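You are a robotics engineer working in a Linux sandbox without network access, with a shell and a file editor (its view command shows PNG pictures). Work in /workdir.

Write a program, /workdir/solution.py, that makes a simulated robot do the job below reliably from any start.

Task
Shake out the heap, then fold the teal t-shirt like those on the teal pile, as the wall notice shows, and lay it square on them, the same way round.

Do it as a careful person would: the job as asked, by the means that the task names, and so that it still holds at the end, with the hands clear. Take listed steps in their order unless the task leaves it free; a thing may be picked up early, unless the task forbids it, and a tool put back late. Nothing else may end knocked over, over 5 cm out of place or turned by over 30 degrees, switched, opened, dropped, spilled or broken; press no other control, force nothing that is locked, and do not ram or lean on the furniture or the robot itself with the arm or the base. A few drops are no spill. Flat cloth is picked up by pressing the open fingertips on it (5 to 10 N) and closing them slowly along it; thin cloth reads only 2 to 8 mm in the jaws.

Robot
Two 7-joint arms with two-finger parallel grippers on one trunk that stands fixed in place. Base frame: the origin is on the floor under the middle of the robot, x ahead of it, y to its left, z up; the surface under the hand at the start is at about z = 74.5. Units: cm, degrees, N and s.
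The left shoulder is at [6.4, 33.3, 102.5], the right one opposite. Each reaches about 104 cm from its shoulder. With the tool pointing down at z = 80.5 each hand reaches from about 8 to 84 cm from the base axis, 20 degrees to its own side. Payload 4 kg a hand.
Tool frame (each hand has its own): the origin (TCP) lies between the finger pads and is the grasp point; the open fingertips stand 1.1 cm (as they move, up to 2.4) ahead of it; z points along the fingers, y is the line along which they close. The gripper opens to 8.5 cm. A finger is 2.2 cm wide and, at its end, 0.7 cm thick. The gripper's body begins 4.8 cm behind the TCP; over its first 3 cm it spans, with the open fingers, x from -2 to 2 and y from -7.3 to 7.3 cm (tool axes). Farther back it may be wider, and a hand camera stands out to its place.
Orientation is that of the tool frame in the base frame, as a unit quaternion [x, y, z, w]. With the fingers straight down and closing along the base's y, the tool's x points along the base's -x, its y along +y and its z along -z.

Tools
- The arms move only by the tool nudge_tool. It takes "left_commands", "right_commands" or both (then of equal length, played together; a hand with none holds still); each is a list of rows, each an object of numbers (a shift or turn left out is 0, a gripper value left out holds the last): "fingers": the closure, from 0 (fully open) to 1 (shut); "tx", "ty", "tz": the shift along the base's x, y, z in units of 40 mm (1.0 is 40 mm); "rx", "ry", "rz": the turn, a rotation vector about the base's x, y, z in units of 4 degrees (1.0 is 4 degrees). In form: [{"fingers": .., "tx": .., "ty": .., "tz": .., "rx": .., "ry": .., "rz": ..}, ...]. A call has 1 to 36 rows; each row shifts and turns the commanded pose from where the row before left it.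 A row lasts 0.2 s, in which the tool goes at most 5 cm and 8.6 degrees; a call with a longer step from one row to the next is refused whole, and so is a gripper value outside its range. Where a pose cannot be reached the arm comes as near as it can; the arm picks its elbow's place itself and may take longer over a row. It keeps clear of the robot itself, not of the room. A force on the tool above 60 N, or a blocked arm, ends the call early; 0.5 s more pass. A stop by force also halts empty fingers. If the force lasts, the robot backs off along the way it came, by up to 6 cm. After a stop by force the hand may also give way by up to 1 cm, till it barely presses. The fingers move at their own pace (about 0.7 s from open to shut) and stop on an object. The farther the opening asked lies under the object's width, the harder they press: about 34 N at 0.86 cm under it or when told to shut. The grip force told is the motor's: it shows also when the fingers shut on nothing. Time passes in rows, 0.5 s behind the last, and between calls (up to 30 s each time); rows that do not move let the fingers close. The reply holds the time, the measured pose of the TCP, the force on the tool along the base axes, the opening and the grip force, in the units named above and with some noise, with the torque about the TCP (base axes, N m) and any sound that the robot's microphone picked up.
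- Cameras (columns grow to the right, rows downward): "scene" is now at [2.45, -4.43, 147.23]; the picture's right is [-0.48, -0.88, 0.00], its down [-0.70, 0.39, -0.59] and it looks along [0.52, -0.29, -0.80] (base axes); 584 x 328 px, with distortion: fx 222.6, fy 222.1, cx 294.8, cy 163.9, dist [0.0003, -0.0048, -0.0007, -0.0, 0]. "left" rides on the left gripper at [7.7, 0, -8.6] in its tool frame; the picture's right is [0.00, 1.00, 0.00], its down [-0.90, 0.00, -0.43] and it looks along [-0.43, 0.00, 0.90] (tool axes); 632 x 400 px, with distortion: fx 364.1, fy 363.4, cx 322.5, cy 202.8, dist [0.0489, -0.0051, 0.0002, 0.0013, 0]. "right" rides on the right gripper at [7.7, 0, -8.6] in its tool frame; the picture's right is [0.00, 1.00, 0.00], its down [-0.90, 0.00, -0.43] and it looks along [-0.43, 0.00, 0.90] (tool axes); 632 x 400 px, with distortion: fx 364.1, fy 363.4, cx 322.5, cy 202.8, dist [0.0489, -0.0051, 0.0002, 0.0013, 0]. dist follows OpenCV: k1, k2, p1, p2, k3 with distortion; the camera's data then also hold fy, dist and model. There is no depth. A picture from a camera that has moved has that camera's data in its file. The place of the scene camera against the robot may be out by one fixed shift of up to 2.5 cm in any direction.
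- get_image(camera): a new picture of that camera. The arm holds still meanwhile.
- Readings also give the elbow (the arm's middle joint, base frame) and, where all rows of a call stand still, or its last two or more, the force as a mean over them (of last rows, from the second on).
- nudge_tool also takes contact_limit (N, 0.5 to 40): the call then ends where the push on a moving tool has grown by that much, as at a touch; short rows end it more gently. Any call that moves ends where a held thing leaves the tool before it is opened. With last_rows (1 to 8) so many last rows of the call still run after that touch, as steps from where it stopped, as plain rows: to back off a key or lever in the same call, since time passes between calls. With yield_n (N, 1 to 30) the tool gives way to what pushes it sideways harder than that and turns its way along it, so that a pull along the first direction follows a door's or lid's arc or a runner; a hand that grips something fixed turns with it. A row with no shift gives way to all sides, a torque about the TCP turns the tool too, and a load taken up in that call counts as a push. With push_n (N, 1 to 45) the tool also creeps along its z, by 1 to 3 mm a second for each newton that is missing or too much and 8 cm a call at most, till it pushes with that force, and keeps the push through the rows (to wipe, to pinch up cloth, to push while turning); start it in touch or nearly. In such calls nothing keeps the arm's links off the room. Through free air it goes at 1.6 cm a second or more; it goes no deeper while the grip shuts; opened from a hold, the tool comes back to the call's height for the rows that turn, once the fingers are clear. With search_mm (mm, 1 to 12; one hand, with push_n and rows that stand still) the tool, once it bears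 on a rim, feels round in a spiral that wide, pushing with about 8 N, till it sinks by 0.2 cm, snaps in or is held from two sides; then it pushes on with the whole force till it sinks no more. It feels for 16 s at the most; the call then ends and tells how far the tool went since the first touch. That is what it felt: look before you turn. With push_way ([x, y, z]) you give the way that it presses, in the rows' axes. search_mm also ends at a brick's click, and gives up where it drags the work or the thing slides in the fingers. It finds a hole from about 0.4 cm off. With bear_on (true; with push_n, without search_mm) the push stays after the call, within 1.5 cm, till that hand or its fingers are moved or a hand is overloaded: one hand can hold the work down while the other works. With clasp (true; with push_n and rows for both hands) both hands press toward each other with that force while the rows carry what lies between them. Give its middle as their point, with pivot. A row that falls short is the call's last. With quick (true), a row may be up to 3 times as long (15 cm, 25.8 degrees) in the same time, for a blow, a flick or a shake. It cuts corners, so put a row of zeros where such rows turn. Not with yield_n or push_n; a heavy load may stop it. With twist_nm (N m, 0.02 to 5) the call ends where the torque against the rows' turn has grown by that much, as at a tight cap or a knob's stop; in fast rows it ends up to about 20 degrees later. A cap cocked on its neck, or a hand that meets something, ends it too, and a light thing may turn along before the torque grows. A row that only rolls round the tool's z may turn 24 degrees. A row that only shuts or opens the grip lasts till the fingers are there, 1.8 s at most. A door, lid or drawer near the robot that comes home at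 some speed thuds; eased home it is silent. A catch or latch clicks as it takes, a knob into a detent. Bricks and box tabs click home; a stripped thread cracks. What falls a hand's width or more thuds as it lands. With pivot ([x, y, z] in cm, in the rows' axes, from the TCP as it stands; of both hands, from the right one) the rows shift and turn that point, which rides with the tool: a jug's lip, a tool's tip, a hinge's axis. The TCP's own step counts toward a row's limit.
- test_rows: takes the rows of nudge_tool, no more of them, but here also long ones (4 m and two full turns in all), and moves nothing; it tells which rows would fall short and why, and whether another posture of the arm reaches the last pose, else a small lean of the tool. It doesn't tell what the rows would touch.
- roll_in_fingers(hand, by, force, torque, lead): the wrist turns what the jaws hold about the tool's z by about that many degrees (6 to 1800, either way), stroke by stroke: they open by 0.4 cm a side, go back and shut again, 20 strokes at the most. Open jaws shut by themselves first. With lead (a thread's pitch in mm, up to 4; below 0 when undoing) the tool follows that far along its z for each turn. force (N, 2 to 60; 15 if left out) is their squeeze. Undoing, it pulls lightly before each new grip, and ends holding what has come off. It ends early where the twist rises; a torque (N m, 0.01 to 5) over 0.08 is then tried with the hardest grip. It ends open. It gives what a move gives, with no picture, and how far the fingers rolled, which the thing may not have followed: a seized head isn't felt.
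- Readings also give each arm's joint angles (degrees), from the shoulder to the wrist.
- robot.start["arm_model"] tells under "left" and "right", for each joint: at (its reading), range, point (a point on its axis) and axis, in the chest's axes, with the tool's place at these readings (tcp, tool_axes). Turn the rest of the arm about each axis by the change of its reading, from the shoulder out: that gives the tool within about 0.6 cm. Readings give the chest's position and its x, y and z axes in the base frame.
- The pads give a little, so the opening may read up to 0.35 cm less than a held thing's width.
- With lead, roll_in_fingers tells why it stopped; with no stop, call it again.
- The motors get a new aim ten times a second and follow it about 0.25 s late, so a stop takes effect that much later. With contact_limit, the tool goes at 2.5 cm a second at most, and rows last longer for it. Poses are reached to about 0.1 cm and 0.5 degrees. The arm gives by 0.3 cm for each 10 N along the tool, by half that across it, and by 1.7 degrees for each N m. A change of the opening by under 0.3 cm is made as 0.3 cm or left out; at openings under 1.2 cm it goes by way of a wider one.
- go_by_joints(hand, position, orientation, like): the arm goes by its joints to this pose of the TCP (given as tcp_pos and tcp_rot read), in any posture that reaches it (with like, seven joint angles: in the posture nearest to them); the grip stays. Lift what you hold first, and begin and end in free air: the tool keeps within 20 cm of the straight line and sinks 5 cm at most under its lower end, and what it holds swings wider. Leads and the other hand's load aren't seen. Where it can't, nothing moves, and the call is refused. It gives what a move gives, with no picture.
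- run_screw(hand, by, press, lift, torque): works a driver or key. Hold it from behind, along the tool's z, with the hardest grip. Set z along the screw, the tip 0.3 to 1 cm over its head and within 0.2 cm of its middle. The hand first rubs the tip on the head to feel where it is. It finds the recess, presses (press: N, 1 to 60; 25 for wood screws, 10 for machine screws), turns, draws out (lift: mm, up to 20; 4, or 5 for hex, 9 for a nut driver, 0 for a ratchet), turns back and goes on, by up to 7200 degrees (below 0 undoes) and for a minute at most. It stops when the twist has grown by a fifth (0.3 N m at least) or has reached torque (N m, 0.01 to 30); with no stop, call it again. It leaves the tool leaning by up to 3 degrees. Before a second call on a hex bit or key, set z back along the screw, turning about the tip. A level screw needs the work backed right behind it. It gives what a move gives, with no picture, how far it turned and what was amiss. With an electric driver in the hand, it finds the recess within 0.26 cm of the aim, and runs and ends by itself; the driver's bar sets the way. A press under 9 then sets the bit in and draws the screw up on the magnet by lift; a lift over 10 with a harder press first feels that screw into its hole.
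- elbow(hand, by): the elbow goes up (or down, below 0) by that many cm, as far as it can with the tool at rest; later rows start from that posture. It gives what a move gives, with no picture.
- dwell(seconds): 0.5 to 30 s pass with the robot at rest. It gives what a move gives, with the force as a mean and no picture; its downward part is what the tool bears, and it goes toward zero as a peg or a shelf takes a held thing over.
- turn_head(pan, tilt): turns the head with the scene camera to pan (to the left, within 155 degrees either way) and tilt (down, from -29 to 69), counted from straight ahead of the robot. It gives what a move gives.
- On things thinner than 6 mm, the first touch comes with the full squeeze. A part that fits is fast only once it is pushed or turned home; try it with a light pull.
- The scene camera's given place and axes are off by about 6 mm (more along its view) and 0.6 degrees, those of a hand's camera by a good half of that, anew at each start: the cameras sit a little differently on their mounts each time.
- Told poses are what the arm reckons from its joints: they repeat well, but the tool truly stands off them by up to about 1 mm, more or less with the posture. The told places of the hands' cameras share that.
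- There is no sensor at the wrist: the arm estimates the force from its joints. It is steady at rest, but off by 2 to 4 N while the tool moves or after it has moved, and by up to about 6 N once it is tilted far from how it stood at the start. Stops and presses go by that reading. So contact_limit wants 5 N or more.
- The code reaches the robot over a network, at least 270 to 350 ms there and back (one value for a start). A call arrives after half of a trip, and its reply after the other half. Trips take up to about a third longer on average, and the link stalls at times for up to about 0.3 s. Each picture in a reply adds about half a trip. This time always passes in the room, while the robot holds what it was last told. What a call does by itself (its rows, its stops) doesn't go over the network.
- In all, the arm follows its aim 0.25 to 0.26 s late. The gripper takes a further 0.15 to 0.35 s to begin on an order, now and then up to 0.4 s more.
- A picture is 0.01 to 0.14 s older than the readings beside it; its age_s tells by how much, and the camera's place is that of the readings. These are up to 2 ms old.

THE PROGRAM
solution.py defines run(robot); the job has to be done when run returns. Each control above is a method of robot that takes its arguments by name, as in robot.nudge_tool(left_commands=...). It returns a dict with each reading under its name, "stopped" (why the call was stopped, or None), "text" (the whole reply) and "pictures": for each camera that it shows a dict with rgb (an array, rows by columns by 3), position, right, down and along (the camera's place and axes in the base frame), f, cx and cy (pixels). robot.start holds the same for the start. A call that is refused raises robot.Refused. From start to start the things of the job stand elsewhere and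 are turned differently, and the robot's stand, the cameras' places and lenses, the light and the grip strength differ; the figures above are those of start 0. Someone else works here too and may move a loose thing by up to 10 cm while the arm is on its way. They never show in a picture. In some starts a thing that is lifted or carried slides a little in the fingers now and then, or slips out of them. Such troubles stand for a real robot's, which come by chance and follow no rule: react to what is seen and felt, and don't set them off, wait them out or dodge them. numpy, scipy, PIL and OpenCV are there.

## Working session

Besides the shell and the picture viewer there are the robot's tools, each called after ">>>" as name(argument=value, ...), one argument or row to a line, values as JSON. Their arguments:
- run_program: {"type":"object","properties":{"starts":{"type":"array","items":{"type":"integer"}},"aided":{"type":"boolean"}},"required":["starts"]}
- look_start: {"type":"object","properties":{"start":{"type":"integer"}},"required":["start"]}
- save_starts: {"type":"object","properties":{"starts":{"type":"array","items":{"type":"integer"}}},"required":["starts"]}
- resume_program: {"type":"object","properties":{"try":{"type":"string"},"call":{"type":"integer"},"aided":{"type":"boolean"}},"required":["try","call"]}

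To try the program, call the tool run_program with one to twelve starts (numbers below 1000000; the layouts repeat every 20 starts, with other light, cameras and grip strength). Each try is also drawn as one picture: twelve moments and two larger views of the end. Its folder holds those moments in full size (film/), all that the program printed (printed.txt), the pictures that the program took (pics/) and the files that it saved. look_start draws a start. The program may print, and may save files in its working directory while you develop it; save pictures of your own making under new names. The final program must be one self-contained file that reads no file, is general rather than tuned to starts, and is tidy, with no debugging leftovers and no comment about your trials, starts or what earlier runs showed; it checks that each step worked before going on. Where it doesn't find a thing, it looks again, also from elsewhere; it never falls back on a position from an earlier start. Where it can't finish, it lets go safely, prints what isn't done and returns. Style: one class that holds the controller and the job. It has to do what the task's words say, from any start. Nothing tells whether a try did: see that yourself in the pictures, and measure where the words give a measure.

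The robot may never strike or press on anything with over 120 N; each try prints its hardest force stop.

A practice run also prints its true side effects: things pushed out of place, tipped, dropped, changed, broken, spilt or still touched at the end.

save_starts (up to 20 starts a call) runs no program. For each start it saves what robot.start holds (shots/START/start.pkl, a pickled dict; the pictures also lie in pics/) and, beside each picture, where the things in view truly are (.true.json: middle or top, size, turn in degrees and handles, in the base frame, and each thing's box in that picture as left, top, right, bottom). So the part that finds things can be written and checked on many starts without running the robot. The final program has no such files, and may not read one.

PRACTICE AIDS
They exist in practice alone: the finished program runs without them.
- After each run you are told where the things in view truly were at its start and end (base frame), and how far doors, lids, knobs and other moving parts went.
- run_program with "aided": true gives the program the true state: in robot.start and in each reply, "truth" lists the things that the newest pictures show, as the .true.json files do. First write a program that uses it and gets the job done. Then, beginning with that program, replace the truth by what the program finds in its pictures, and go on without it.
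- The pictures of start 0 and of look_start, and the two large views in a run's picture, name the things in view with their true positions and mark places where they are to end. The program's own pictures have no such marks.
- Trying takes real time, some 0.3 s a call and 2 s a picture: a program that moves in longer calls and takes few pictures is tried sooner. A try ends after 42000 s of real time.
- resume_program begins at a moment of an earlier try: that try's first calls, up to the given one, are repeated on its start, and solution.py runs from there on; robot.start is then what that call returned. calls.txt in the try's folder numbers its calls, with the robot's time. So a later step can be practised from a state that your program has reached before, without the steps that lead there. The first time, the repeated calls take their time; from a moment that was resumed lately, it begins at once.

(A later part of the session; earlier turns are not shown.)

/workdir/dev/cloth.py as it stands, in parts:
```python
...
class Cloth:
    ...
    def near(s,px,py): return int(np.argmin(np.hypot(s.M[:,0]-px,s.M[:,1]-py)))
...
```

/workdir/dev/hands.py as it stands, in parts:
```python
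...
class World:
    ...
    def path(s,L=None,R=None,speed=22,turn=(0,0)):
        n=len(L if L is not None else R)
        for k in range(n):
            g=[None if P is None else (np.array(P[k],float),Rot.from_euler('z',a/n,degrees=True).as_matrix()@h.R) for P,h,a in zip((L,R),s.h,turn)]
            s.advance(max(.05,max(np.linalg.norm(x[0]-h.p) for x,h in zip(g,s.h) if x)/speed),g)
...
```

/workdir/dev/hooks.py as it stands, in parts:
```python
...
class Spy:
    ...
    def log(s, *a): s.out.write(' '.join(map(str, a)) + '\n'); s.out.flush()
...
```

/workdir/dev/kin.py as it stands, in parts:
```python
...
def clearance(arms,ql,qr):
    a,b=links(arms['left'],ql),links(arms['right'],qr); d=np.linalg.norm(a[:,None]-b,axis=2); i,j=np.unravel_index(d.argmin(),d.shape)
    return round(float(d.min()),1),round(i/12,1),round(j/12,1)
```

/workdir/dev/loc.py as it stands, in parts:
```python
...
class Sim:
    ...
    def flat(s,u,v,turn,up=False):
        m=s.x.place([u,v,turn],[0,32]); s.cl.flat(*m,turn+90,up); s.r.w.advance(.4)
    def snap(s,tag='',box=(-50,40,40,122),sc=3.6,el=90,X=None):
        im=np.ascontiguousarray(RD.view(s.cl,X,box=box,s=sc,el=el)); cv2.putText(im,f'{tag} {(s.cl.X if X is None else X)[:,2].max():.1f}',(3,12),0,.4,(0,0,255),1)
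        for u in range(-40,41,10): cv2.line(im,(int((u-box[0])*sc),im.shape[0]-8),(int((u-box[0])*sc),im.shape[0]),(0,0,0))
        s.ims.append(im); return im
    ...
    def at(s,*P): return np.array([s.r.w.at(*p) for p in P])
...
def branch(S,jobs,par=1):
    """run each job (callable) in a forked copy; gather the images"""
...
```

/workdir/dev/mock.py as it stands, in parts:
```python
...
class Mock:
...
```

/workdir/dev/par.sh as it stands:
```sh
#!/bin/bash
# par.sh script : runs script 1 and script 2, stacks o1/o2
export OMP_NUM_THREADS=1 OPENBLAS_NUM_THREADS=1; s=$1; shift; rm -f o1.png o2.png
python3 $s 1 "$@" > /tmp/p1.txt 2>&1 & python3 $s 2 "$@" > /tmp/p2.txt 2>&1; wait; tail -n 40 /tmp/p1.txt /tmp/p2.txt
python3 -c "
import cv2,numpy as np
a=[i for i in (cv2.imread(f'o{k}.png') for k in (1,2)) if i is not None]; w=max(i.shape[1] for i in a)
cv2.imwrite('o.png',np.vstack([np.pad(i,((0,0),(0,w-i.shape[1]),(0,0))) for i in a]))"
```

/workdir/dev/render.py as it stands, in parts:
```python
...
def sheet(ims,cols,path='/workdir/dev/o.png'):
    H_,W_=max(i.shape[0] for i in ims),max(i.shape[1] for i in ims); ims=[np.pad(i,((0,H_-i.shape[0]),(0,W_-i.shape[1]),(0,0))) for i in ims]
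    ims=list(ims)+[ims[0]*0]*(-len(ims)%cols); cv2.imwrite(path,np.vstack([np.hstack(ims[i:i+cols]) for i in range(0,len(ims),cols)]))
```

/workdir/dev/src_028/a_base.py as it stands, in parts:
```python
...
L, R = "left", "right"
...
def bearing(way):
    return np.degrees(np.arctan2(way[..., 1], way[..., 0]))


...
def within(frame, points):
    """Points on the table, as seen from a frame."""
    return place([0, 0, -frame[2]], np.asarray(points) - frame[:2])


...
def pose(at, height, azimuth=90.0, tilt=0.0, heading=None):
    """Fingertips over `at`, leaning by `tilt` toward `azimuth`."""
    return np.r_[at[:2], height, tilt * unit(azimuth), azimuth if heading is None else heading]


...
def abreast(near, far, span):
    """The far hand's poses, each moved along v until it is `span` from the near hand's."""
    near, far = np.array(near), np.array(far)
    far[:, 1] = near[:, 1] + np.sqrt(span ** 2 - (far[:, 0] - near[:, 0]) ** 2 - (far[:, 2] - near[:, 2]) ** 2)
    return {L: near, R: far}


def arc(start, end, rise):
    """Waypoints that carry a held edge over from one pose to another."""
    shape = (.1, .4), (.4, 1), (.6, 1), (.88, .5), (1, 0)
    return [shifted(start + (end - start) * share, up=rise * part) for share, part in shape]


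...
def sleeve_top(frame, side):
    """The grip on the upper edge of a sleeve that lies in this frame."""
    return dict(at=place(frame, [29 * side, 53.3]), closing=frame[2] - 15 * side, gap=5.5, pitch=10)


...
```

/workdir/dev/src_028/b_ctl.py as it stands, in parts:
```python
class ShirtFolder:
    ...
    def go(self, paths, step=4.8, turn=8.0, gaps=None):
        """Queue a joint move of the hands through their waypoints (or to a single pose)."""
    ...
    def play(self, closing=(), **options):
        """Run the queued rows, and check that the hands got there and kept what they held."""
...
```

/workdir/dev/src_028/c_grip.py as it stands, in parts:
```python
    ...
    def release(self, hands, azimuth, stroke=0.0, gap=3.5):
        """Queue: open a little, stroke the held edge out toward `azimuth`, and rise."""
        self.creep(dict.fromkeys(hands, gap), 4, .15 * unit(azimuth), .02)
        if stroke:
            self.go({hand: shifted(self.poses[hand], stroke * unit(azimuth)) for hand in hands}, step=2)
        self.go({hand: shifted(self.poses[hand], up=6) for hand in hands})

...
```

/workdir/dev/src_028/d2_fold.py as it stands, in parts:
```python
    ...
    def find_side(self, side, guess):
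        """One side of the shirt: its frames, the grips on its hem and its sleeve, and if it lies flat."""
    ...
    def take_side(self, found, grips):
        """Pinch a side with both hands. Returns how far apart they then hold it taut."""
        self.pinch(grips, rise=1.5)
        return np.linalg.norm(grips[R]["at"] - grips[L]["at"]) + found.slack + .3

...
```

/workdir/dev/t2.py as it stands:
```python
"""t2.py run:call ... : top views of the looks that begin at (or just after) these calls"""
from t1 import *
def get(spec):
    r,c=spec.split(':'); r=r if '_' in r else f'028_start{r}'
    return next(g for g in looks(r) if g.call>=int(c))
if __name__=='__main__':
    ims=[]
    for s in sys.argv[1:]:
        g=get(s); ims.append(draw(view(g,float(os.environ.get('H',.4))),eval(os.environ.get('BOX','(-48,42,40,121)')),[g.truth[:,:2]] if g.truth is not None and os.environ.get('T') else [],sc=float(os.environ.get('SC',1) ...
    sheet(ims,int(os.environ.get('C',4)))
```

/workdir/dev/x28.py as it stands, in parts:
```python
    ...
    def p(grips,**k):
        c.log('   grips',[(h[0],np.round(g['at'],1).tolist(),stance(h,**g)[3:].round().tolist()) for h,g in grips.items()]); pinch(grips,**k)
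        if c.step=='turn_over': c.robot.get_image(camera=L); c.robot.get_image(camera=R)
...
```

View /workdir/dev/o.png

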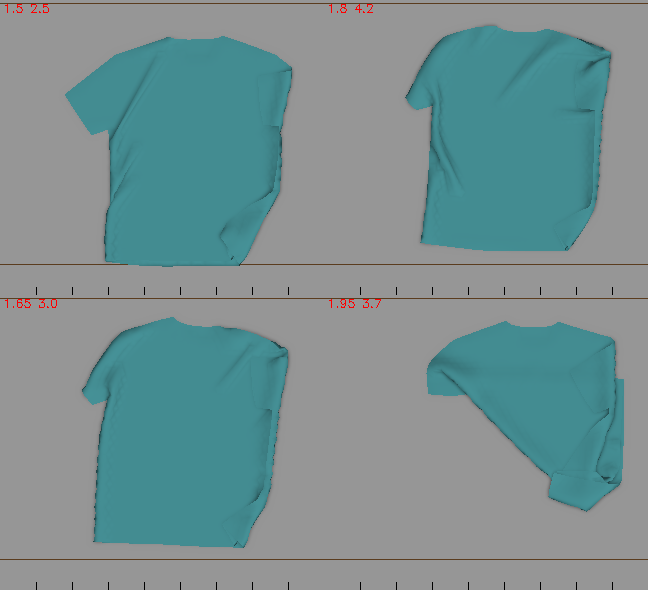

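```bash
cd /workdir/dev; cat > z1.py <<'E'
from loc import *
def zfold(S,tag,top,near,far,ends,rise=(2,5),film=False):
    x=S.x; f=S.f; L,R=x.L,x.R; pose=x.pose
    found=f.find_side(-1,x.OPENED); g=dict(found.grips)
    if top: g[R]=x.sleeve_top(found.arm,-1)
    span=f.take_side(found,g); u,v=-12,56.5
    P=x.abreast([pose((u+p[0],v),*p[1:]) for p in near],[pose((u+p[0],0),*p[1:]) for p in far],span)
    if film:
        for i in range(len(near)):
            f.go({h:P[h][i] for h in P}); f.play(); S.snap(f'{tag}{i}',el=50)
    else: f.go(P); f.play()
    e=x.abreast([pose((u+ends[0],v+.3),2,90,15)],[pose((u+ends[1],0),2.8,98,40)],span-.3)
    f.go({h:x.arc(f.poses[h],e[h][0],r) for h,r in zip((L,R),rise)},step=3.5); f.release((L,R),0,stroke=4.5,gap=2.2); f.play()
    X=S.cl.X.astype(float); a,b=S.at((0,0),(0,64))[:,:2]; F=np.r_[a,x.bearing(b-a)-90]; Q=x.within(F,X[:,:2])
    w=[round(-Q[np.abs(Q[:,1]-y)<2.5,0].min(),1) for y in (4,18,32,46,57)]
    print(tag,'frame',F,'len',np.linalg.norm(b-a).round(1),'left',w,'right',Q[:,0].max().round(1),'top',X[:,2].max().round(1),'corner',Q[[S.cl.near(25,0),S.cl.near(-25,0)]].ravel(),flush=True); S.snap(tag)
N0=[(2,25,80,30),(16,52,72,50),(27,60,60,58),(26.5,46,60,52),(-9,9,85,20),(-19.5,3.5,90,20)]
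F0=[(-6,34,100,45),(19,67,92,65),(43,75,85,70),(29.5,60,88,55),(-11,21,100,45),(-28.5,12,112,50)]
F1=[(-4,29,100,45),(19,61,92,65),(40,68,85,70),(27,53,88,55),(-11,14,100,45),(-24,6,112,50)]
if __name__=='__main__':
    k=int(sys.argv[1]); ims=[]
    for Lb in {1:(1.3,1.7),2:(1.5,1.9)}[k]:
        S=Sim(Lb=Lb); S.flat(2.5,52,3,up=False); print('Lb',Lb)
        ims+=branch(S,[lambda:zfold(S,'old',0,N0,F0,(-11,2)),lambda:zfold(S,'tip',0,N0,F0,(-7,7)),lambda:zfold(S,'top',1,N0,F1,(-7,1))])
    RD.sheet(ims,6,f'o{k}.png')
E
time ./par.sh z1.py
```

```text
==> /tmp/p1.txt <==
Lb 1.3
    clear (9.8, 2.1, 1.1, 13)
    clear (9.8, 2.1, 1.1, 0)
old frame [-10.4  53.2   0.2] len 48.4 left [np.float64(15.0), np.float64(15.1), np.float64(14.3), np.float64(13.6), np.float64(13.7)] right 37.2 top 4.9 corner [-5.8  1.1 25.  -0.4]
    clear (9.8, 2.1, 1.1, 13)
    clear (9.8, 2.1, 1.1, 0)
tip frame [-10.4  53.2   0.2] len 48.4 left [np.float64(13.4), np.float64(12.8), np.float64(11.8), np.float64(11.4), np.float64(10.5)] right 37.2 top 5.2 corner [-3.7 -0.1 25.  -0.4]
top frame [-9.7 54.2  0.7] len 62.7 left [np.float64(14.2), np.float64(13.9), np.float64(13.1), np.float64(12.0), np.float64(11.2)] right 36.9 top 3.0 corner [-5.  -0.6 24.7  3.3]
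Lb 1.7
    clear (10.2, 2.1, 1.1, 13)
    clear (10.1, 2.1, 1.1, 4)
old frame [-10.6  53.1  -0.7] len 50.4 left [np.float64(15.5), np.float64(15.0), np.float64(14.6), np.float64(16.0), np.float64(-18.3)] right 36.6 top 4.4 corner [-7.3 -0.2 25.  -0.2]
    clear (10.2, 2.1, 1.1, 13)
    clear (10.1, 2.1, 1.1, 4)
tip frame [-10.6  53.1  -0.7] len 50.4 left [np.float64(13.4), np.float64(12.8), np.float64(12.3), np.float64(13.3), np.float64(-18.3)] right 36.6 top 4.1 corner [-3.7 -0.5 25.  -0.1]
top frame [-9.9 53.6  0.6] len 63.2 left [np.float64(13.9), np.float64(13.4), np.float64(12.6), np.float64(11.7), np.float64(11.0)] right 37.1 top 2.7 corner [-4.8 -0.6 24.9 -0.1]

==> /tmp/p2.txt <==
Lb 1.5
    clear (10.2, 2.1, 1.1, 13)
    clear (10.1, 2.1, 1.1, 4)
old frame [-10.6  53.1  -0.3] len 60.0 left [np.float64(15.6), np.float64(15.0), np.float64(14.3), np.float64(14.0), np.float64(15.0)] right 36.8 top 3.9 corner [-7.7 -0.1 24.9 -0.5]
    clear (10.2, 2.1, 1.1, 13)
    clear (10.1, 2.1, 1.1, 4)
tip frame [-10.6  53.1  -0.3] len 60.0 left [np.float64(13.3), np.float64(12.8), np.float64(12.1), np.float64(11.7), np.float64(12.3)] right 36.8 top 3.9 corner [-3.9 -0.4 24.9 -0.5]
top frame [-9.9 53.7  0.6] len 63.2 left [np.float64(14.0), np.float64(13.5), np.float64(12.7), np.float64(11.7), np.float64(11.0)] right 37.1 top 2.7 corner [-5.  -0.5 24.9 -0.1]
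Lb 1.9
    clear (10.0, 2.1, 1.1, 13)
    clear (10.0, 2.1, 1.1, 0)
old frame [-10.6  53.   -0.2] len 63.0 left [np.float64(15.3), np.float64(14.8), np.float64(14.2), np.float64(14.1), np.float64(14.0)] right 36.9 top 2.6 corner [-7.1 -0.4 25.  -0.5]
    clear (10.0, 2.1, 1.1, 13)
    clear (10.0, 2.1, 1.1, 0)
tip frame [-10.6  53.   -0.2] len 63.0 left [np.float64(13.2), np.float64(12.7), np.float64(12.0), np.float64(11.7), np.float64(11.4)] right 36.9 top 2.6 corner [-3.1 -0.5 25.  -0.4]
top frame [-9.9 53.6  0.7] len 63.2 left [np.float64(13.7), np.float64(13.3), np.float64(12.6), np.float64(11.7), np.float64(10.9)] right 37.1 top 3.0 corner [-3.8 -0.3 24.9 -0.1]
real	1m46.622s
user	3m15.486s
sys	0m1.297s
```

View /workdir/dev/o.png

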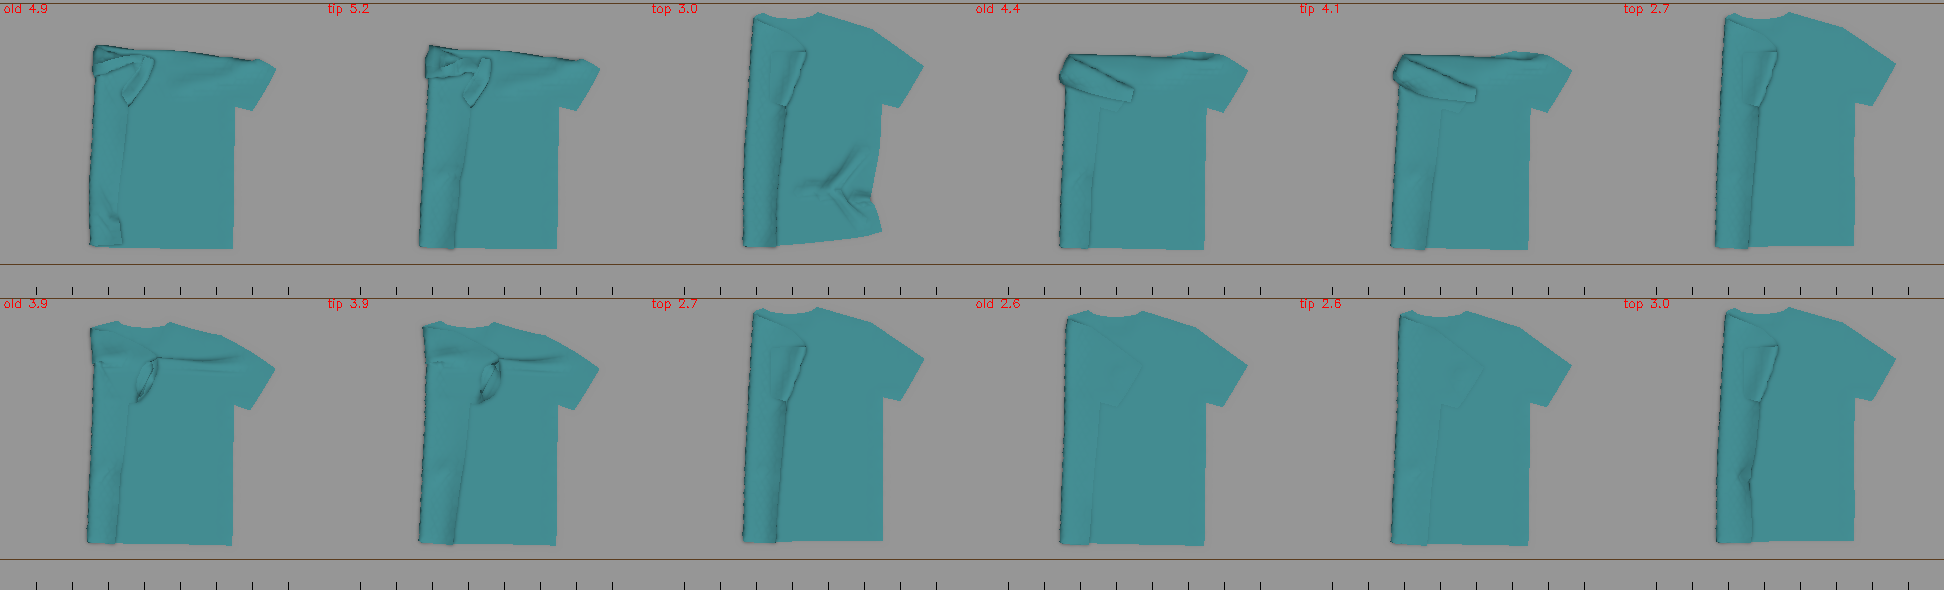

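```bash
cd /workdir/dev; cat > z2.py <<'E'
from z1 import *
k=int(sys.argv[1]); S=Sim(Lb=(1.9,1.6)[k-1]); S.flat(2.5,52,3,up=False); f=S.f; rel=f.release
def r(*a,**kw):
    f.play()
    for h in S.r.w.h: print('hand',h.p+2.4*h.R[:,2],'held',S.cl.M[h.ids,:2].round(1).tolist(),S.cl.X[h.ids].mean(0))
    print('tip',S.at((37,50.5),(25,0),(30,56.3),(25,20),(25,40))); S.snap('held',el=50); rel(*a,**kw); f.play(); print('after',S.at((37,50.5),(25,0),(30,56.3),(25,20),(25,40)))
f.release=r
zfold(S,'old',0,N0,F0,(-11,2)) if k==1 else zfold(S,'top',1,N0,F1,(-7,1))
RD.sheet(S.ims,6,f'o{k}.png')
E
./par.sh z2.py; grep -h -A3 "== fold_left_side" ../runs/028_start{20,26,32}/log.txt | grep grips; grep -h -A2 "look<find_side(3[0-9])" ../runs/028_start{20,26,32}/log.txt | grep -o "shirt.*" | head -12
```

```text
==> /tmp/p1.txt <==
    clear (10.0, 2.1, 1.1, 13)
    clear (10.0, 2.1, 1.1, 0)
hand [-23.   56.8   2. ] held [[22.0, 1.7], [23.8, 1.8], [20.9, 3.3], [22.9, 3.4], [21.9, 4.9], [23.6, 4.9], [20.6, 2.0], [22.6, 1.9], [21.8, 3.8], [23.7, 3.8]] [-22.9  56.8   2.8]
hand [-10.  104.3   2.8] held [[36.0, 48.8], [37.0, 50.5], [35.4, 51.7], [32.4, 49.4], [34.2, 49.2], [33.5, 50.9], [36.0, 48.8], [32.3, 48.4], [34.2, 48.5], [33.5, 50.4], [35.2, 49.9]] [ -9.9 103.3   3.7]
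tip [[-11.1 104.4   5.3]
 [-25.1  54.    4.1]
 [-10.8 108.8   0.5]
 [-18.3  71.7   3.2]
 [-13.9  92.6   1.3]]
after [[ -2.6 102.6   0.6]
 [-17.6  52.6   1.5]
 [-10.5 108.5   0.5]
 [-16.1  71.5   0.6]
 [-14.4  92.4   0.6]]
old frame [-10.6  53.   -0.2] len 63.0 left [np.float64(15.2), np.float64(14.7), np.float64(14.1), np.float64(14.0), np.float64(13.9)] right 36.9 top 2.6 corner [-7.  -0.4 25.  -0.4]

==> /tmp/p2.txt <==
hand [-19.   56.8   2. ] held [[25.0, 1.9], [22.0, 1.7], [23.8, 1.8], [20.9, 3.3], [22.9, 3.4], [21.9, 4.9], [23.6, 4.9], [20.6, 2.0], [22.6, 1.9], [21.8, 3.8], [23.7, 3.8]] [-19.   56.7   3. ]
hand [-11.  107.2   2.8] held [[32.2, 54.0], [30.6, 55.2], [31.7, 51.5], [24.7, 52.7], [26.6, 52.7], [28.5, 52.7], [30.3, 53.1], [25.7, 54.3], [27.6, 54.4], [29.2, 54.3], [26.6, 55.9], [30.3, 51.6], [32.0, 51.9], [25.7, 53.2], [27.6, 53.2], [29.4, 53.2], [30.9, 53.2], [26.9, 55.2], [28.7, 54.6], [25.7, 56.5]] [-10.7 106.6   3.7]
tip [[-15.9 107.8   1.2]
 [-20.9  54.1   4.3]
 [-10.6 109.1   4.8]
 [-14.9  71.9   3.6]
 [-12.7  92.7   2.6]]
after [[-15.8 107.4   1. ]
 [-14.7  53.    2.3]
 [ -6.3 107.9   2.7]
 [-13.3  71.7   2.3]
 [-11.3  92.5   2.3]]
top frame [-9.9 53.7  0.7] len 63.3 left [np.float64(13.9), np.float64(13.3), np.float64(12.5), np.float64(11.7), np.float64(10.9)] right 37.1 top 2.7 corner [-4.8 -0.6 24.9 -0.1]
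   grips [('l', [-20.3, 53.4], [-1.0, 10.0, 93.0]), ('r', [-34.3, 101.0], [-3.0, 48.0, 93.0])]
   grips [('l', [-24.5, 57.7], [0.0, 10.0, 89.0]), ('r', [-35.3, 103.9], [-8.0, 51.0, 99.0])]
   grips [('l', [-18.7, 51.5], [-1.0, 10.0, 96.0]), ('r', [-35.4, 97.2], [-4.0, 39.0, 96.0])]
   grips [('l', [-20.8, 52.8], [-1.0, 10.0, 93.0]), ('r', [-35.8, 99.3], [-3.0, 47.0, 93.0])]
   grips [('l', [-25.3, 57.5], [1.0, 10.0, 86.0]), ('r', [-35.3, 106.1], [-11.0, 54.0, 102.0])]
shirt [[17.4, 50.6, 1.1], [-21.1, 50.2, 1.1], [-33.8, 102.0, 0.1], [24.1, 103.6, 1.0]] neck [  0.5 114.1   0.2] open 0.87 top 3.5
shirt [[11.1, 49.4, 0.2], [-20.6, 53.2, 1.2], [-10.5, 102.7, 1.7], [26.1, 100.3, 0.9]] neck [ -7.9 113.    0.2] open 0.79 top 3.8
shirt [[18.0, 51.1, 0.2], [-24.6, 55.7, 0.2], [-34.5, 104.9, 0.1], [27.4, 104.7, 0.1]] neck [  0.8 115.9   0.2] open 0.89 top 4.9
shirt [[8.8, 52.0, 0.2], [-20.4, 53.6, 2.6], [-8.3, 102.5, 2.3], [26.0, 99.3, 1.2]] neck [ -7.6 113.7   0.2] open 0.74 top 3.9
shirt [[15.6, 52.3, 1.5], [-19.2, 49.1, 0.2], [-34.4, 98.3, 0.1], [22.1, 105.6, 1.5]] neck [ -1.6 113.2   0.2] open 0.86 top 4.5
shirt [[8.1, 50.0, 0.2], [-21.8, 53.5, 2.5], [-10.3, 102.5, 1.8], [25.2, 100.1, 1.2]] neck [ -8.5 115.4   0.2] open 0.78 top 3.8
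shirt [[18.5, 50.8, 1.5], [-21.6, 49.9, 0.4], [-33.6, 99.9, 0.1], [24.0, 104.8, 1.3]] neck [ -0.8 114.3   0.2] open 0.9 top 3.3
shirt [[10.6, 48.9, 0.2], [-21.1, 52.8, 2.1], [-11.2, 101.8, 2.1], [24.7, 99.0, 1.0]] neck [ -7.9 114.7   0.2] open 0.8 top 4.6
shirt [[17.9, 51.1, 0.2], [-25.0, 54.4, 0.2], [-34.3, 106.8, 0.1], [26.6, 103.8, 0.7]] neck [  0.1 113.9   1.9] open 0.91 top 3.7
shirt [[7.5, 49.8, 0.2], [-23.1, 53.3, 1.7], [-6.7, 102.6, 2.4], [20.5, 99.7, 0.4]] neck [ -6.9 104.7   0.2] open 0.68 top 5.0
```

```bash
cd /workdir/dev; cat > q1.py <<'E'
import re,glob,numpy as np
np.set_printoptions(precision=1,suppress=True,linewidth=200)
for f in sorted(glob.glob('../runs/02[78]_start*/log.txt')):
    L=open(f).read().split('\n'); est=None; out=[]
    for l in L:
        m=re.match(r'   fit find_pile \[([^\]]*)\] ([\d.]+)',l)
        if m: est=np.array(m.group(1).split(),float); sh=m.group(2)
        if 'push_pile' in l: est=None
        p=re.findall(r'\[([^\[\]]*)\]',l.split(' pile ')[1]) if ' pile [' in l else []
        if p and est is not None:
            p=[np.array(q.split(),float) for q in p]; out.append(f"u{est[0]:.0f} {sh} top{est-p[0]} "+(f"low{est-p[1]}" if len(p)>1 else '')); est=None
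    print(f[8:19],' | '.join(out[:4]))
E
python3 q1.py; cat dry2.py script.py | head -90; grep -n "def clearance" -A22 kin.py
```

```text
027_start10 u65 0.89 top[-0.4 -0.6 -1.3] low[ 0.4 -0.6  1.7] | u65 0.9 top[-0.6 -0.7 -2. ] low[ 0.2 -0.7  1. ] | u65 0.89 top[-0.6 -0.7 -2. ] low[ 0.2 -0.7  1. ]
027_start11 u67 0.92 top[-0.5 -0.1 -0.6] low[ 0.1 -0.2  1.4] | u11 0.82 top[-0.6 -0.4 -1.4] low[-0.1 -0.5  0.6] | u66 0.89 top[-0.7 -0.1 -1.1] low[-0.2 -0.4 -0.1]
027_start12 u52 0.83 top[-0.1  0.2 -1. ] low[ 1.  -0.1  1. ] | u52 0.88 top[-0.1  0.2 -0.8] low[ 1.  -0.1  1.2] | u52 0.88 top[-0.1  0.2 -0.7] low[ 1.  -0.1  1.3]
027_start13 u53 0.78 top[-0.3  0.1  0.3] low[-0.1 -0.4  3.3] | u52 0.84 top[-0.5  0.3 -1.2] low[-0.3 -0.2  1.8] | u52 0.84 top[-0.5  0.2 -1.1] low[-0.3 -0.3  1.9]
027_start14 u58 0.92 top[ 0.1  0.2 -1.2] low[ 1.1 -0.1  1.8] | u11 0.83 top[ 0.2  0.1 -1.4] low[0.5 0.1 0.6] | u58 0.98 top[-0.1  0.3 -0.3] low[ 1.6 -0.1  1.7]
027_start15 u63 0.87 top[-0.4  0.1 -0.7] low[ 0.7 -0.2  1.3] | u62 0.86 top[-0.6  0.  -1.3] low[ 0.5 -0.3  0.7] | u62 0.87 top[-0.6  0.  -1.6] low[ 0.5 -0.3  0.4]
027_start4/ u62 0.93 top[-0.6  0.  -0.8] low[ 0.1 -0.4  2.2] | u62 0.91 top[-0.6  0.  -0.7] low[ 0.1 -0.4  2.3] | u10 0.86 top[-0.6  0.  -1. ] 
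027_start5/ u62 0.8 top[-0.1 -0.4 -2.3] low[ 1.1 -0.7  0.7] | u10 0.74 top[-0.2 -0.4 -2.6] low[ 0.  -0.5 -0.6]
027_start6/ u54 0.82 top[-0.3 -0.6 -1.8] low[ 0.9 -0.8  1.2] | u54 0.85 top[-0.5 -0.5 -2.4] low[ 0.7 -0.7  0.6] | u54 0.86 top[-0.5 -0.4 -2.4] low[ 0.7 -0.6  0.6]
027_start7/ u66 0.89 top[ 0.2 -0.1 -1.4] low[ 1.5 -0.3  1.6] | u66 0.91 top[ 0.  -0.1 -2. ] low[ 1.3 -0.3  1. ] | u66 0.91 top[ 0.  -0.1 -2. ] low[ 1.3 -0.3  1. ]
027_start8/ u64 0.89 top[ 0.1  0.2 -1.1] low[ 0.5 -0.4  1.9] | u64 0.88 top[-0.1  0.2 -1.8] low[ 0.3 -0.4  1.2] | u64 0.88 top[-0.1  0.2 -1.7] low[ 0.3 -0.4  1.3] | u64 0.88 top[-0.1  0.2 -1.7] low[ 0.3 -0.4  1.3]
027_start9/ u62 0.87 top[-0.1  0.1 -1.4] low[0.9 0.1 1.6] | u9 0.81 top[-0.3  0.1 -1.7] low[ 0.2 -0.1  0.3]
028_start16 u61 0.82 top[-0.4 -0.8 -1.8] low[-0.5 -1.3  1.2] | u61 0.81 top[-0.4 -0.9 -1.9] low[-0.5 -1.4  1.1]
028_start17 u59 0.79 top[-0.5  0.  -2. ] low[-0.2 -0.1  1. ] | u59 0.82 top[-0.8  0.  -2.1] low[-0.5 -0.1  0.9]
028_start18 u60 0.84 top[-0.3  0.  -2. ] low[ 0.2 -0.4  1. ] | u10 0.77 top[ 0.8  0.7 -2.9] 
028_start19 u49 0.9 top[-0.6  0.  -1.4] low[ 0.3 -0.3  1.6] | u49 0.89 top[-0.6  0.  -1.3] low[ 0.3 -0.3  1.7]
028_start20 u66 0.91 top[ 0.2  0.6 -1.3] low[0.1 0.2 1.7] | u12 0.82 top[ 0.1  0.6 -1.2] low[-0.1  0.5  0.8]
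028_start21 u64 0.86 top[ 0.1 -0.3 -0.7] low[ 0.6 -0.8  1.3] | u64 0.85 top[-0.2 -0.3 -1.4] low[ 0.3 -0.8  0.6]
028_start22 u66 0.9 top[ 0.1 -0.1 -1. ] low[ 1.3 -0.3  2. ] | u66 0.89 top[-0.1 -0.2 -1.7] low[ 1.1 -0.4  1.3]
028_start23 u53 0.84 top[-0.2  0.2 -0.7] low[ 0.1 -0.4  2.3] | u53 0.83 top[-0.2  0.1 -0.9] low[ 0.1 -0.5  2.1]
028_start26 u55 0.84 top[ 0.6  0.  -1.7] low[ 1.8 -0.2  1.3] | u12 0.8 top[ 0.1  0.1 -1.7] low[-0.2  0.   0.3]
028_start28 u64 0.85 top[ 0.1  0.6 -1.5] low[0.5 0.  1.5] | u64 0.86 top[-0.2  0.7 -2. ] low[0.2 0.1 1. ]
028_start32 u53 0.8 top[ 0.2  0.8 -1.9] low[1.3 0.5 0.1] | u53 0.85 top[ 0.2  0.8 -1.5] low[1.3 0.5 0.5]
028_start33 u53 0.82 top[ 0.2 -0.1 -0.9] low[ 0.4 -0.6  2.1] | u53 0.87 top[ 0.2 -0.2 -1.2] low[ 0.4 -0.7  1.8]
"""dry2.py START [end.json]: kinematic run of solution.py with drawn pictures"""
import sys,os,json,importlib.util
sys.path.insert(0,'/workdir/dev'); os.environ['DRY']='1'; os.environ['START']=sys.argv[1]
from mock import *
import cv2
sp=importlib.util.spec_from_file_location('sol','/workdir/solution.py'); x=importlib.util.module_from_spec(sp); sp.loader.exec_module(x)
class M(Mock):
    things={}
    def nudge_tool(s,**k):
        r=Mock.nudge_tool(s,**k); r['text']+=f"clear {s.clear} j6 {np.round(s.j6)} dq {s.dq:.0f}"*bool(s.clear[0]<14 or s.j6[0]<9 or s.dq>22 or s.j6[1]>112); return r
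    def rep(s):
        r=Mock.rep(s)
        for h in s.arm:
            c,Rm,_,_=s.arm[h].fk(s.q[h]); z=c[2]-74.5+(2.4-x.fingertip_retreat(s.gap[h]))*Rm[2,2]-1.1*abs(Rm[2,0])-(s.gap[h]/2+.7)*abs(Rm[2,1]); r[h+'_ft_force']=np.array([0,0,max(0,-24*z)])
        return r
    def elbow(s,hand,by):
        c,Rm,_,_=s.arm[hand].fk(s.q[hand]); s.q[hand]=s.arm[hand].ik(c,Rm,s.q[hand],n=150,up=.5)[0]; s.t+=2; return s.rep()
    def get_image(s,camera):
        p=dict(s.start['pictures'][camera]); s.t+=.4
        if camera!='scene':
            c,Rm,_,_=s.arm[camera].fk(s.q[camera]); p.update(position=c+Rm@[7.7,0,-8.6],right=Rm@[0,1,0],down=Rm@[-.903,0,-.43],along=Rm@[-.43,0,.903])
        im=np.full(p['rgb'].shape,(150,160,158),np.uint8)
        for poly,z in s.things.values():
            P=x.outline(np.r_[poly,poly[:1]])[0]; cv2.fillPoly(im,[(np.stack(x.project(p,np.c_[P,0*P[:,0]+z]),1).clip(-3e3,3e3)*8).astype(np.int32)],(40,110,115),shift=3)
        p['rgb']=im; return {'pictures':{camera:p}}
m=M(int(sys.argv[1]))
if len(sys.argv)>2:
    st=json.load(open(sys.argv[2]))
    for h in ('left','right'): m.q[h]=np.array(st[h+'_joint angles'],float); m.gap[h]=st[h+'_finger_gap']
    m.start={**m.start,**m.rep(),'pictures':m.start['pictures']}
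def slab(F,w=28.6,h=37.2): return x.place(F,np.array([(-1,-1),(1,-1),(1,1),(-1,1)])*[w/2,h/2])
half=np.array([x.HEM,x.PIT,x.CUFF,x.TIP,x.SLEEVE_TOP,x.SHOULDER_END,x.NECK]); SHIRT=np.r_[half,[(0,64.5)],half[::-1]*[-1,1]]
def after(name,f):
    if hasattr(x.ShirtFolder,name):
        o=getattr(x.ShirtFolder,name)
        def w(c,*a,**k): r=o(c,*a,**k); f(c,*a); return r
        w.__name__=name; setattr(x.ShirtFolder,name,w)
m.things['pile']=slab(eval(os.environ.get('PILE','(65.7,76.2,-4)'))),3.3
after('push_pile',lambda c,g:m.things.update(pile=(slab(g),3.3)))
if os.path.exists('/workdir/dev/script.py'): exec(open('/workdir/dev/script.py').read())
os.makedirs('/tmp/dry',exist_ok=True); os.chdir('/tmp/dry'); x.run(m)
src=open('/workdir/solution.py').read()
def put(P,z=.5): m.things['shirt']=(np.array(P,float),z)
A=int(sys.argv[1]) in (0,3,5,6,8,9,11,12,15,18,19)
blob=np.array([(-11,73)])+13*x.unit(np.arange(0,360,30)); tip=np.array((.3,63) if A else (-24,85.)); d=x.unit(x.bearing(tip-(-11,73))+90)
hull=cv2.convexHull(blob.astype(np.float32))[:,0]
if len(sys.argv)<=2:
    put(hull,1); m.things['lobe']=(np.array([(-11,73)+4*d,tip+(tip-(-11,73))*.2+3*d,tip+(tip-(-11,73))*.2-3*d,(-11,73)-4*d]),1)
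else: put(slab((-9.3,69,-6),30.5,35.2),1.)
def f(c): m.things.pop('lobe',None); put([(-36,62),(-20,56),(20,60),(28,64),(20,68),(-20,74)],1)
after('hang_and_shake',f)
def f(c):
    corner,tip=c.poses[x.L][:2],c.poses[x.R][:2]; turn=x.bearing(tip-corner)-x.bearing(np.add(x.TIP,x.HEM))
    F=np.r_[corner-x.place([0,0,turn],[2.5-x.HEM[0],3]),turn]; print('diag',F); put(x.place(F,SHIRT))
after('spread_by_the_ends',f)
after('lay_to_the_right',lambda c,*a:put(x.place([-3,51.5,-6],SHIRT)))
after('fold_left_side',lambda c,*a:put(x.place(x.LAID-[0,float(os.environ.get('DV',3)),0],np.c_[np.maximum(SHIRT[:,0],-14.3),SHIRT[:,1]])))
after('fold_right_side',lambda c,*a:put(x.place(x.LAID-[0,float(os.environ.get('DV',3)),0],np.c_[np.clip(SHIRT[:,0],-14.3,13.8),SHIRT[:,1]])))
after('fold_hem',lambda c:put(slab((-11.5,65.5,-1),28.4,37.3),1.))
after('slide_package',lambda c:put(slab(x.PACKAGE,28.4,37.3),1.))
after('turn_over',lambda c,*a:m.things.pop('shirt',0))
FAIL=os.environ.get('FAIL')
if FAIL:
    name,nth=FAIL.split(':'); cnt=[0]; nt=M.nudge_tool
    def bad(s,**k):
        r=nt(s,**k); f=sys._getframe(); names=[]
        while f: names.append(f.f_code.co_name); f=f.f_back
        if name in names:
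            cnt[0]+=1
            if cnt[0]==int(nth): r['stopped']='test'; r['text']='stopped in row 3: test'
        return r
    M.nudge_tool=bad
    def heap(c):
        if c.stacked: return
        m.things['shirt']=(hull+(-14,0),1); m.things['lobe']=(np.array([(-25,73)+4*d,tip+(tip-(-11,73))*.2+3*d-(14,0),tip+(tip-(-11,73))*.2-3*d-(14,0),(-25,73)-4*d]),1)
    after('let_go',heap)
41:def clearance(arms,ql,qr):
42-    a,b=links(arms['left'],ql),links(arms['right'],qr); d=np.linalg.norm(a[:,None]-b,axis=2); i,j=np.unravel_index(d.argmin(),d.shape)
43-    return round(float(d.min()),1),round(i/12,1),round(j/12,1)
```

```bash
cd /workdir/dev; for s in 18 20 26; do echo "-- $s"; grep -h -E "fold_line|box |fit find_side|grips|== fold|== turn|side " ../runs/028_start$s/log.txt | awk '/== fold_right/{n++} {a[NR]=$0} END{for(i=1;i<=NR;i++) print a[i]}' | tail -n 19 | cut -c1-150; done; grep -h -A12 "== turn_over" ../runs/028_start2[06]/log.txt | grep -E "pinch|bear" | cut -c1-200; python3 - <<'E'
import sys; sys.path.insert(0,'.')
from mock import *
import kin
m=Mock(18); print(kin.clearance(m.arm,np.array([72,39,-8,29,9,47,-3.]),np.array([-68,25,-38,31,24,58,-4.])), kin.clearance(m.arm,np.array([37,54,-1,59,-11,45,-37.]),np.array([14,74,-30,28,67,87,-66.])))
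E
```

```text
-- 18
   fit find_side [ 4.1 51.   4.6] 0.81
   side -1 flat True printed 0 tucked 0.2 slack 1.9
== fold_left_side
   grips [('l', [-19.8, 53.5], [-1.0, 10.0, 93.0]), ('r', [-35.5, 96.7], [-2.0, 40.0, 93.0])]
   fit find_side [-13.   51.4  -4.3] 0.98
   fit find_side [-16.5  50.6  -7.3] 0.89
   side 1 flat True printed 0 tucked 1.0 slack 2.5
== fold_right_side
   fold_line fold_right_side [-28.9  52.6  -3.7] 0.42
   grips [('l', [11.1, 52.1], [7.0, 16.0, 66.0]), ('r', [24.5, 94.9], [1.0, 10.0, 86.0])]
== fold_hem
   box fold_hem [-12.5  82.9  -2. ] [27.05, 66.32]
   fold_line <genexpr> [-26.8  50.2  -1.4] 0.4
   fold_line <genexpr> [-1.4 49.3 -4. ] 0.47
   grips [('l', [-24.7, 55.2], [0.0, 6.0, 177.0]), ('r', [-3.2, 50.2], [0.0, 6.0, 177.0])]
   box find_package [-16.8  66.2  -4. ] [31.67, 36.54]
   box find_package [-22.   71.6   5.5] [31.93, 36.57]
== turn_over
   grips [('l', [-32.1, 56.7], [6.0, 23.0, 142.0]), ('r', [-36.8, 75.9], [14.0, 29.0, 100.0])]
-- 20
   fit find_side [-2.  52.7 -2.9] 0.9
   side -1 flat True printed 0 tucked 0.2 slack 1.3
== fold_left_side
   grips [('l', [-24.5, 57.7], [0.0, 10.0, 89.0]), ('r', [-35.3, 103.9], [-8.0, 51.0, 99.0])]
   fit find_side [-16.3  55.5 -10.2] 0.89
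   fit find_side [-11.3  50.2  -3.3] 0.95
   side 1 flat True printed 0 tucked 0 slack 1.9
== fold_right_side
   fold_line fold_right_side [-28.4  57.7  -4.5] 0.85
   grips [('l', [8.4, 53.6], [9.0, 16.0, 60.0]), ('r', [27.7, 98.6], [2.0, 10.0, 80.0])]
== fold_hem
   box fold_hem [-11.9  84.4  -3. ] [29.23, 63.48]
   fold_line <genexpr> [-29.2  53.5  -5.1] 0.31
   fold_line <genexpr> [ 0.5 51.9 -3.7] 0.97
   grips [('l', [-26.9, 56.8], [1.0, 10.0, 176.0]), ('r', [-1.4, 53.7], [0.0, 6.0, 176.0])]
   box find_package [-14.5  66.3  -2. ] [30.14, 34.22]
   box find_package [-21.5  71.9   8. ] [30.51, 34.37]
== turn_over
   grips [('l', [-31.7, 56.1], [5.0, 24.0, 145.0]), ('r', [-35.5, 76.8], [13.0, 27.0, 102.0])]
-- 26
   fit find_side [ 4.3 50.5  4.2] 0.82
   side -1 flat True printed 0 tucked 0 slack 0.1
== fold_left_side
   grips [('l', [-18.7, 51.5], [-1.0, 10.0, 96.0]), ('r', [-35.4, 97.2], [-4.0, 39.0, 96.0])]
   fit find_side [-14.8  52.5  -6.6] 0.94
   fit find_side [-13.   51.5  -4.4] 0.97
   side 1 flat True printed 0 tucked 0.4 slack 0.0
== fold_right_side
   fold_line fold_right_side [-28.6  54.1  -3.8] 0.75
   grips [('l', [9.4, 52.2], [8.0, 15.0, 63.0]), ('r', [26.3, 98.8], [1.0, 10.0, 83.0])]
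== fold_hem
   box fold_hem [-11.8  83.8  -2.5] [27.86, 66.75]
   fold_line <genexpr> [-27.5  51.1  -3. ] 0.36
   fold_line <genexpr> [ 0.8 49.9 -2.2] 0.36
   grips [('l', [-25.4, 53.8], [0.0, 6.0, 177.0]), ('r', [-1.2, 51.5], [0.0, 6.0, 177.0])]
   box find_package [-15.   66.2   2. ] [31.52, 37.57]
   box find_package [-21.8  71.9   8. ] [31.59, 37.89]
== turn_over
   grips [('l', [-31.2, 55.7], [5.0, 24.0, 145.0]), ('r', [-36.0, 75.0], [13.0, 27.0, 102.0])]
#95[298.7|7832] pinch<turn_over(14) L[-32.2  56.6   1. ] F[-1 -1  6] g5.52 q36,61,-4,63,-7,34,-43 R[-35.8  77.7   1. ] F[-1 -2  7] g5.61 q15,76,-1,30,33,74,-58
#96[299.8|7872] bear<pinch(1) L[-32.4  56.5   0.6] F[-2 -2  9] g5.65
#97[300.9|7913] bear<pinch(1) R[-36.   77.7   0.8] F[-2 -1 11] g5.65
#98[301.9|7962] bear<pinch(1) L[-32.2  56.6   0.1] F[-3  0  6] g5.67
#99[303.6|8027] bear<pinch(1) L[-32.1  56.6  -0.3] F[-3  0  7] g5.67
#100[304.6|8063] bear<pinch(1) L[-32.1  56.6  -0.4] F[-4 -1  9] g5.71
#101[307.5|8186] pinch<turn_over(6) L[-31.6  56.6   0.9] F[1 2 3] g0.71 R[-35.   77.9   1.7] F[-1 -1 -1] g0.67
#72[216.8|5787] pinch<turn_over(14) L[-31.6  56.2   1. ] F[-1  0  4] g5.57 q38,60,-1,64,-11,34,-40 R[-36.2  76.    1. ] F[-1  2  3] g5.57 q11,77,-26,31,57,79,-65
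#73[217.9|5851] bear<pinch(1) L[-31.9  56.2   0.4] F[-4  0  6] g5.73 R[-36.4  76.    0.8] F[-3  2  8] g5.70
#74[218.9|5917] bear<pinch(1) L[-31.6  56.3  -0.2] F[-4  2  4] g5.79
#75[219.9|5978] bear<pinch(1) L[-31.6  56.3  -0.4] F[-4  2  6] g5.82
#76[221.5|6087] bear<pinch(1) L[-31.6  56.3  -0.5] F[-4  1 10] g5.82
#77[224.1|6286] pinch<turn_over(6) L[-31.1  56.2   0.8] F[0 2 3] g0.83 R[-35.5  76.1   1.6] F[1 2 0] g0.61
(17.2, np.float64(2.9), np.float64(0.8)) (8.9, np.float64(2.2), np.float64(1.6))
```

```bash
cd /workdir/dev; BOX="(-42,8,42,92)" SC=2.2 C=3 H=1 python3 t2.py 18:56 20:77 26:56 18:72 20:93 26:72; cat mock.py | head -70
```

```text
import sys,os,importlib.util,pickle
sys.path.insert(0,'/workdir/dev')
from kin import *
class Mock:
    class Refused(Exception): pass
    def __init__(s,n):
        s.start=pickle.load(open(f'/workdir/shots/{n%20}/start.pkl','rb')); s.arm={h:Arm(s.start,h) for h in('left','right')}
        s.q={h:s.arm[h].q0.copy() for h in s.arm}; s.t=0; s.gap={h:8.5 for h in s.arm}; s.note=''
    def rep(s):
        r={'t':s.t,'stopped':None,'text':s.note,'pictures':{}}; s.note=''; s.t+=.4
        for h,a in s.arm.items():
            p,R,P,_=a.fk(s.q[h]); r.update({h+'_tcp_pos':p,h+'_tcp_rot':Rot.from_matrix(R).as_quat(),h+'_ft_force':np.zeros(3),h+'_finger_gap':s.gap[h],h+'_joint angles':s.q[h],h+'_elbow':P[3]})
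        return r
    def nudge_tool(s,left_commands=None,right_commands=None,quick=False,**kw):
        C={h:r for h,r in (('left',left_commands),('right',right_commands)) if r}; n=len(next(iter(C.values()))); assert n<=36; cur={h:s.arm[h].fk(s.q[h])[:2] for h in C}; s.clear=(99,); s.j6=[999,-999]; s.dq=0
        for i in range(n):
            for h in C:
                r=C[h][i]; p,R=cur[h]
                d=4*np.array([r.get(k,0) for k in('tx','ty','tz')]); w=4*np.array([r.get(k,0) for k in('rx','ry','rz')]); k=3 if quick else 1
                if np.linalg.norm(d)>5*k or np.linalg.norm(w)>8.6*k: raise s.Refused(f'long row {h} {i} {d} {w}')
                p=p+d; R=Rot.from_rotvec(np.radians(w)).as_matrix()@R; cur[h]=p,R; q0=s.q[h]
                s.q[h],e,er,_=s.arm[h].ik(p,R,s.q[h],n=12,up=.02); s.dq=max(s.dq,np.abs(s.q[h]-q0).max()); s.j6=[min(s.j6[0],s.q[h][5]),max(s.j6[1],s.q[h][5])]
                if e>.5 or er>2: s.note+=f'{h} out of reach row {i} {e:.1f} {er:.1f}\n'
                if 'fingers' in r: s.gap[h]=max(.4,8.5*(1-r['fingers']))
            if os.environ.get('ROWS') and os.environ['ROWS'] in [f.name for f in __import__('traceback').extract_stack()]: print('     ',i,*[(toT(cur[h][0]).round(),s.q[h].round().astype(int)) for h in C],clearance(s.arm,s.q['left'],s.q['right'])[0])
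            s.clear=min(s.clear,(*map(float,clearance(s.arm,s.q['left'],s.q['right'])),i))
            if s.note: break
        s.t+=.2*n+.5; return s.rep()
    def go_by_joints(s,hand,position,orientation,like=None):
        s.q[hand],e,er,_=s.arm[hand].ik(np.array(position),Rot.from_quat(orientation).as_matrix(),like,up=0); assert e<.3; s.t+=3; return s.rep()
    def turn_head(s,pan,tilt): s.t+=1.5; return s.rep()
    def dwell(s,seconds): s.t+=seconds; return s.rep()
    def get_image(s,camera): s.t+=.5; return {'pictures':{camera:s.start['pictures']['scene']}}
if __name__=='__main__':
    os.environ['START']=sys.argv[1]
    sp=importlib.util.spec_from_file_location('sol','/workdir/solution.py'); m=importlib.util.module_from_spec(sp); sp.loader.exec_module(m); m.run(Mock(int(sys.argv[1])))
    if os.path.exists('/workdir/dev/batch.t0'): os.remove('/workdir/dev/batch.t0')
```

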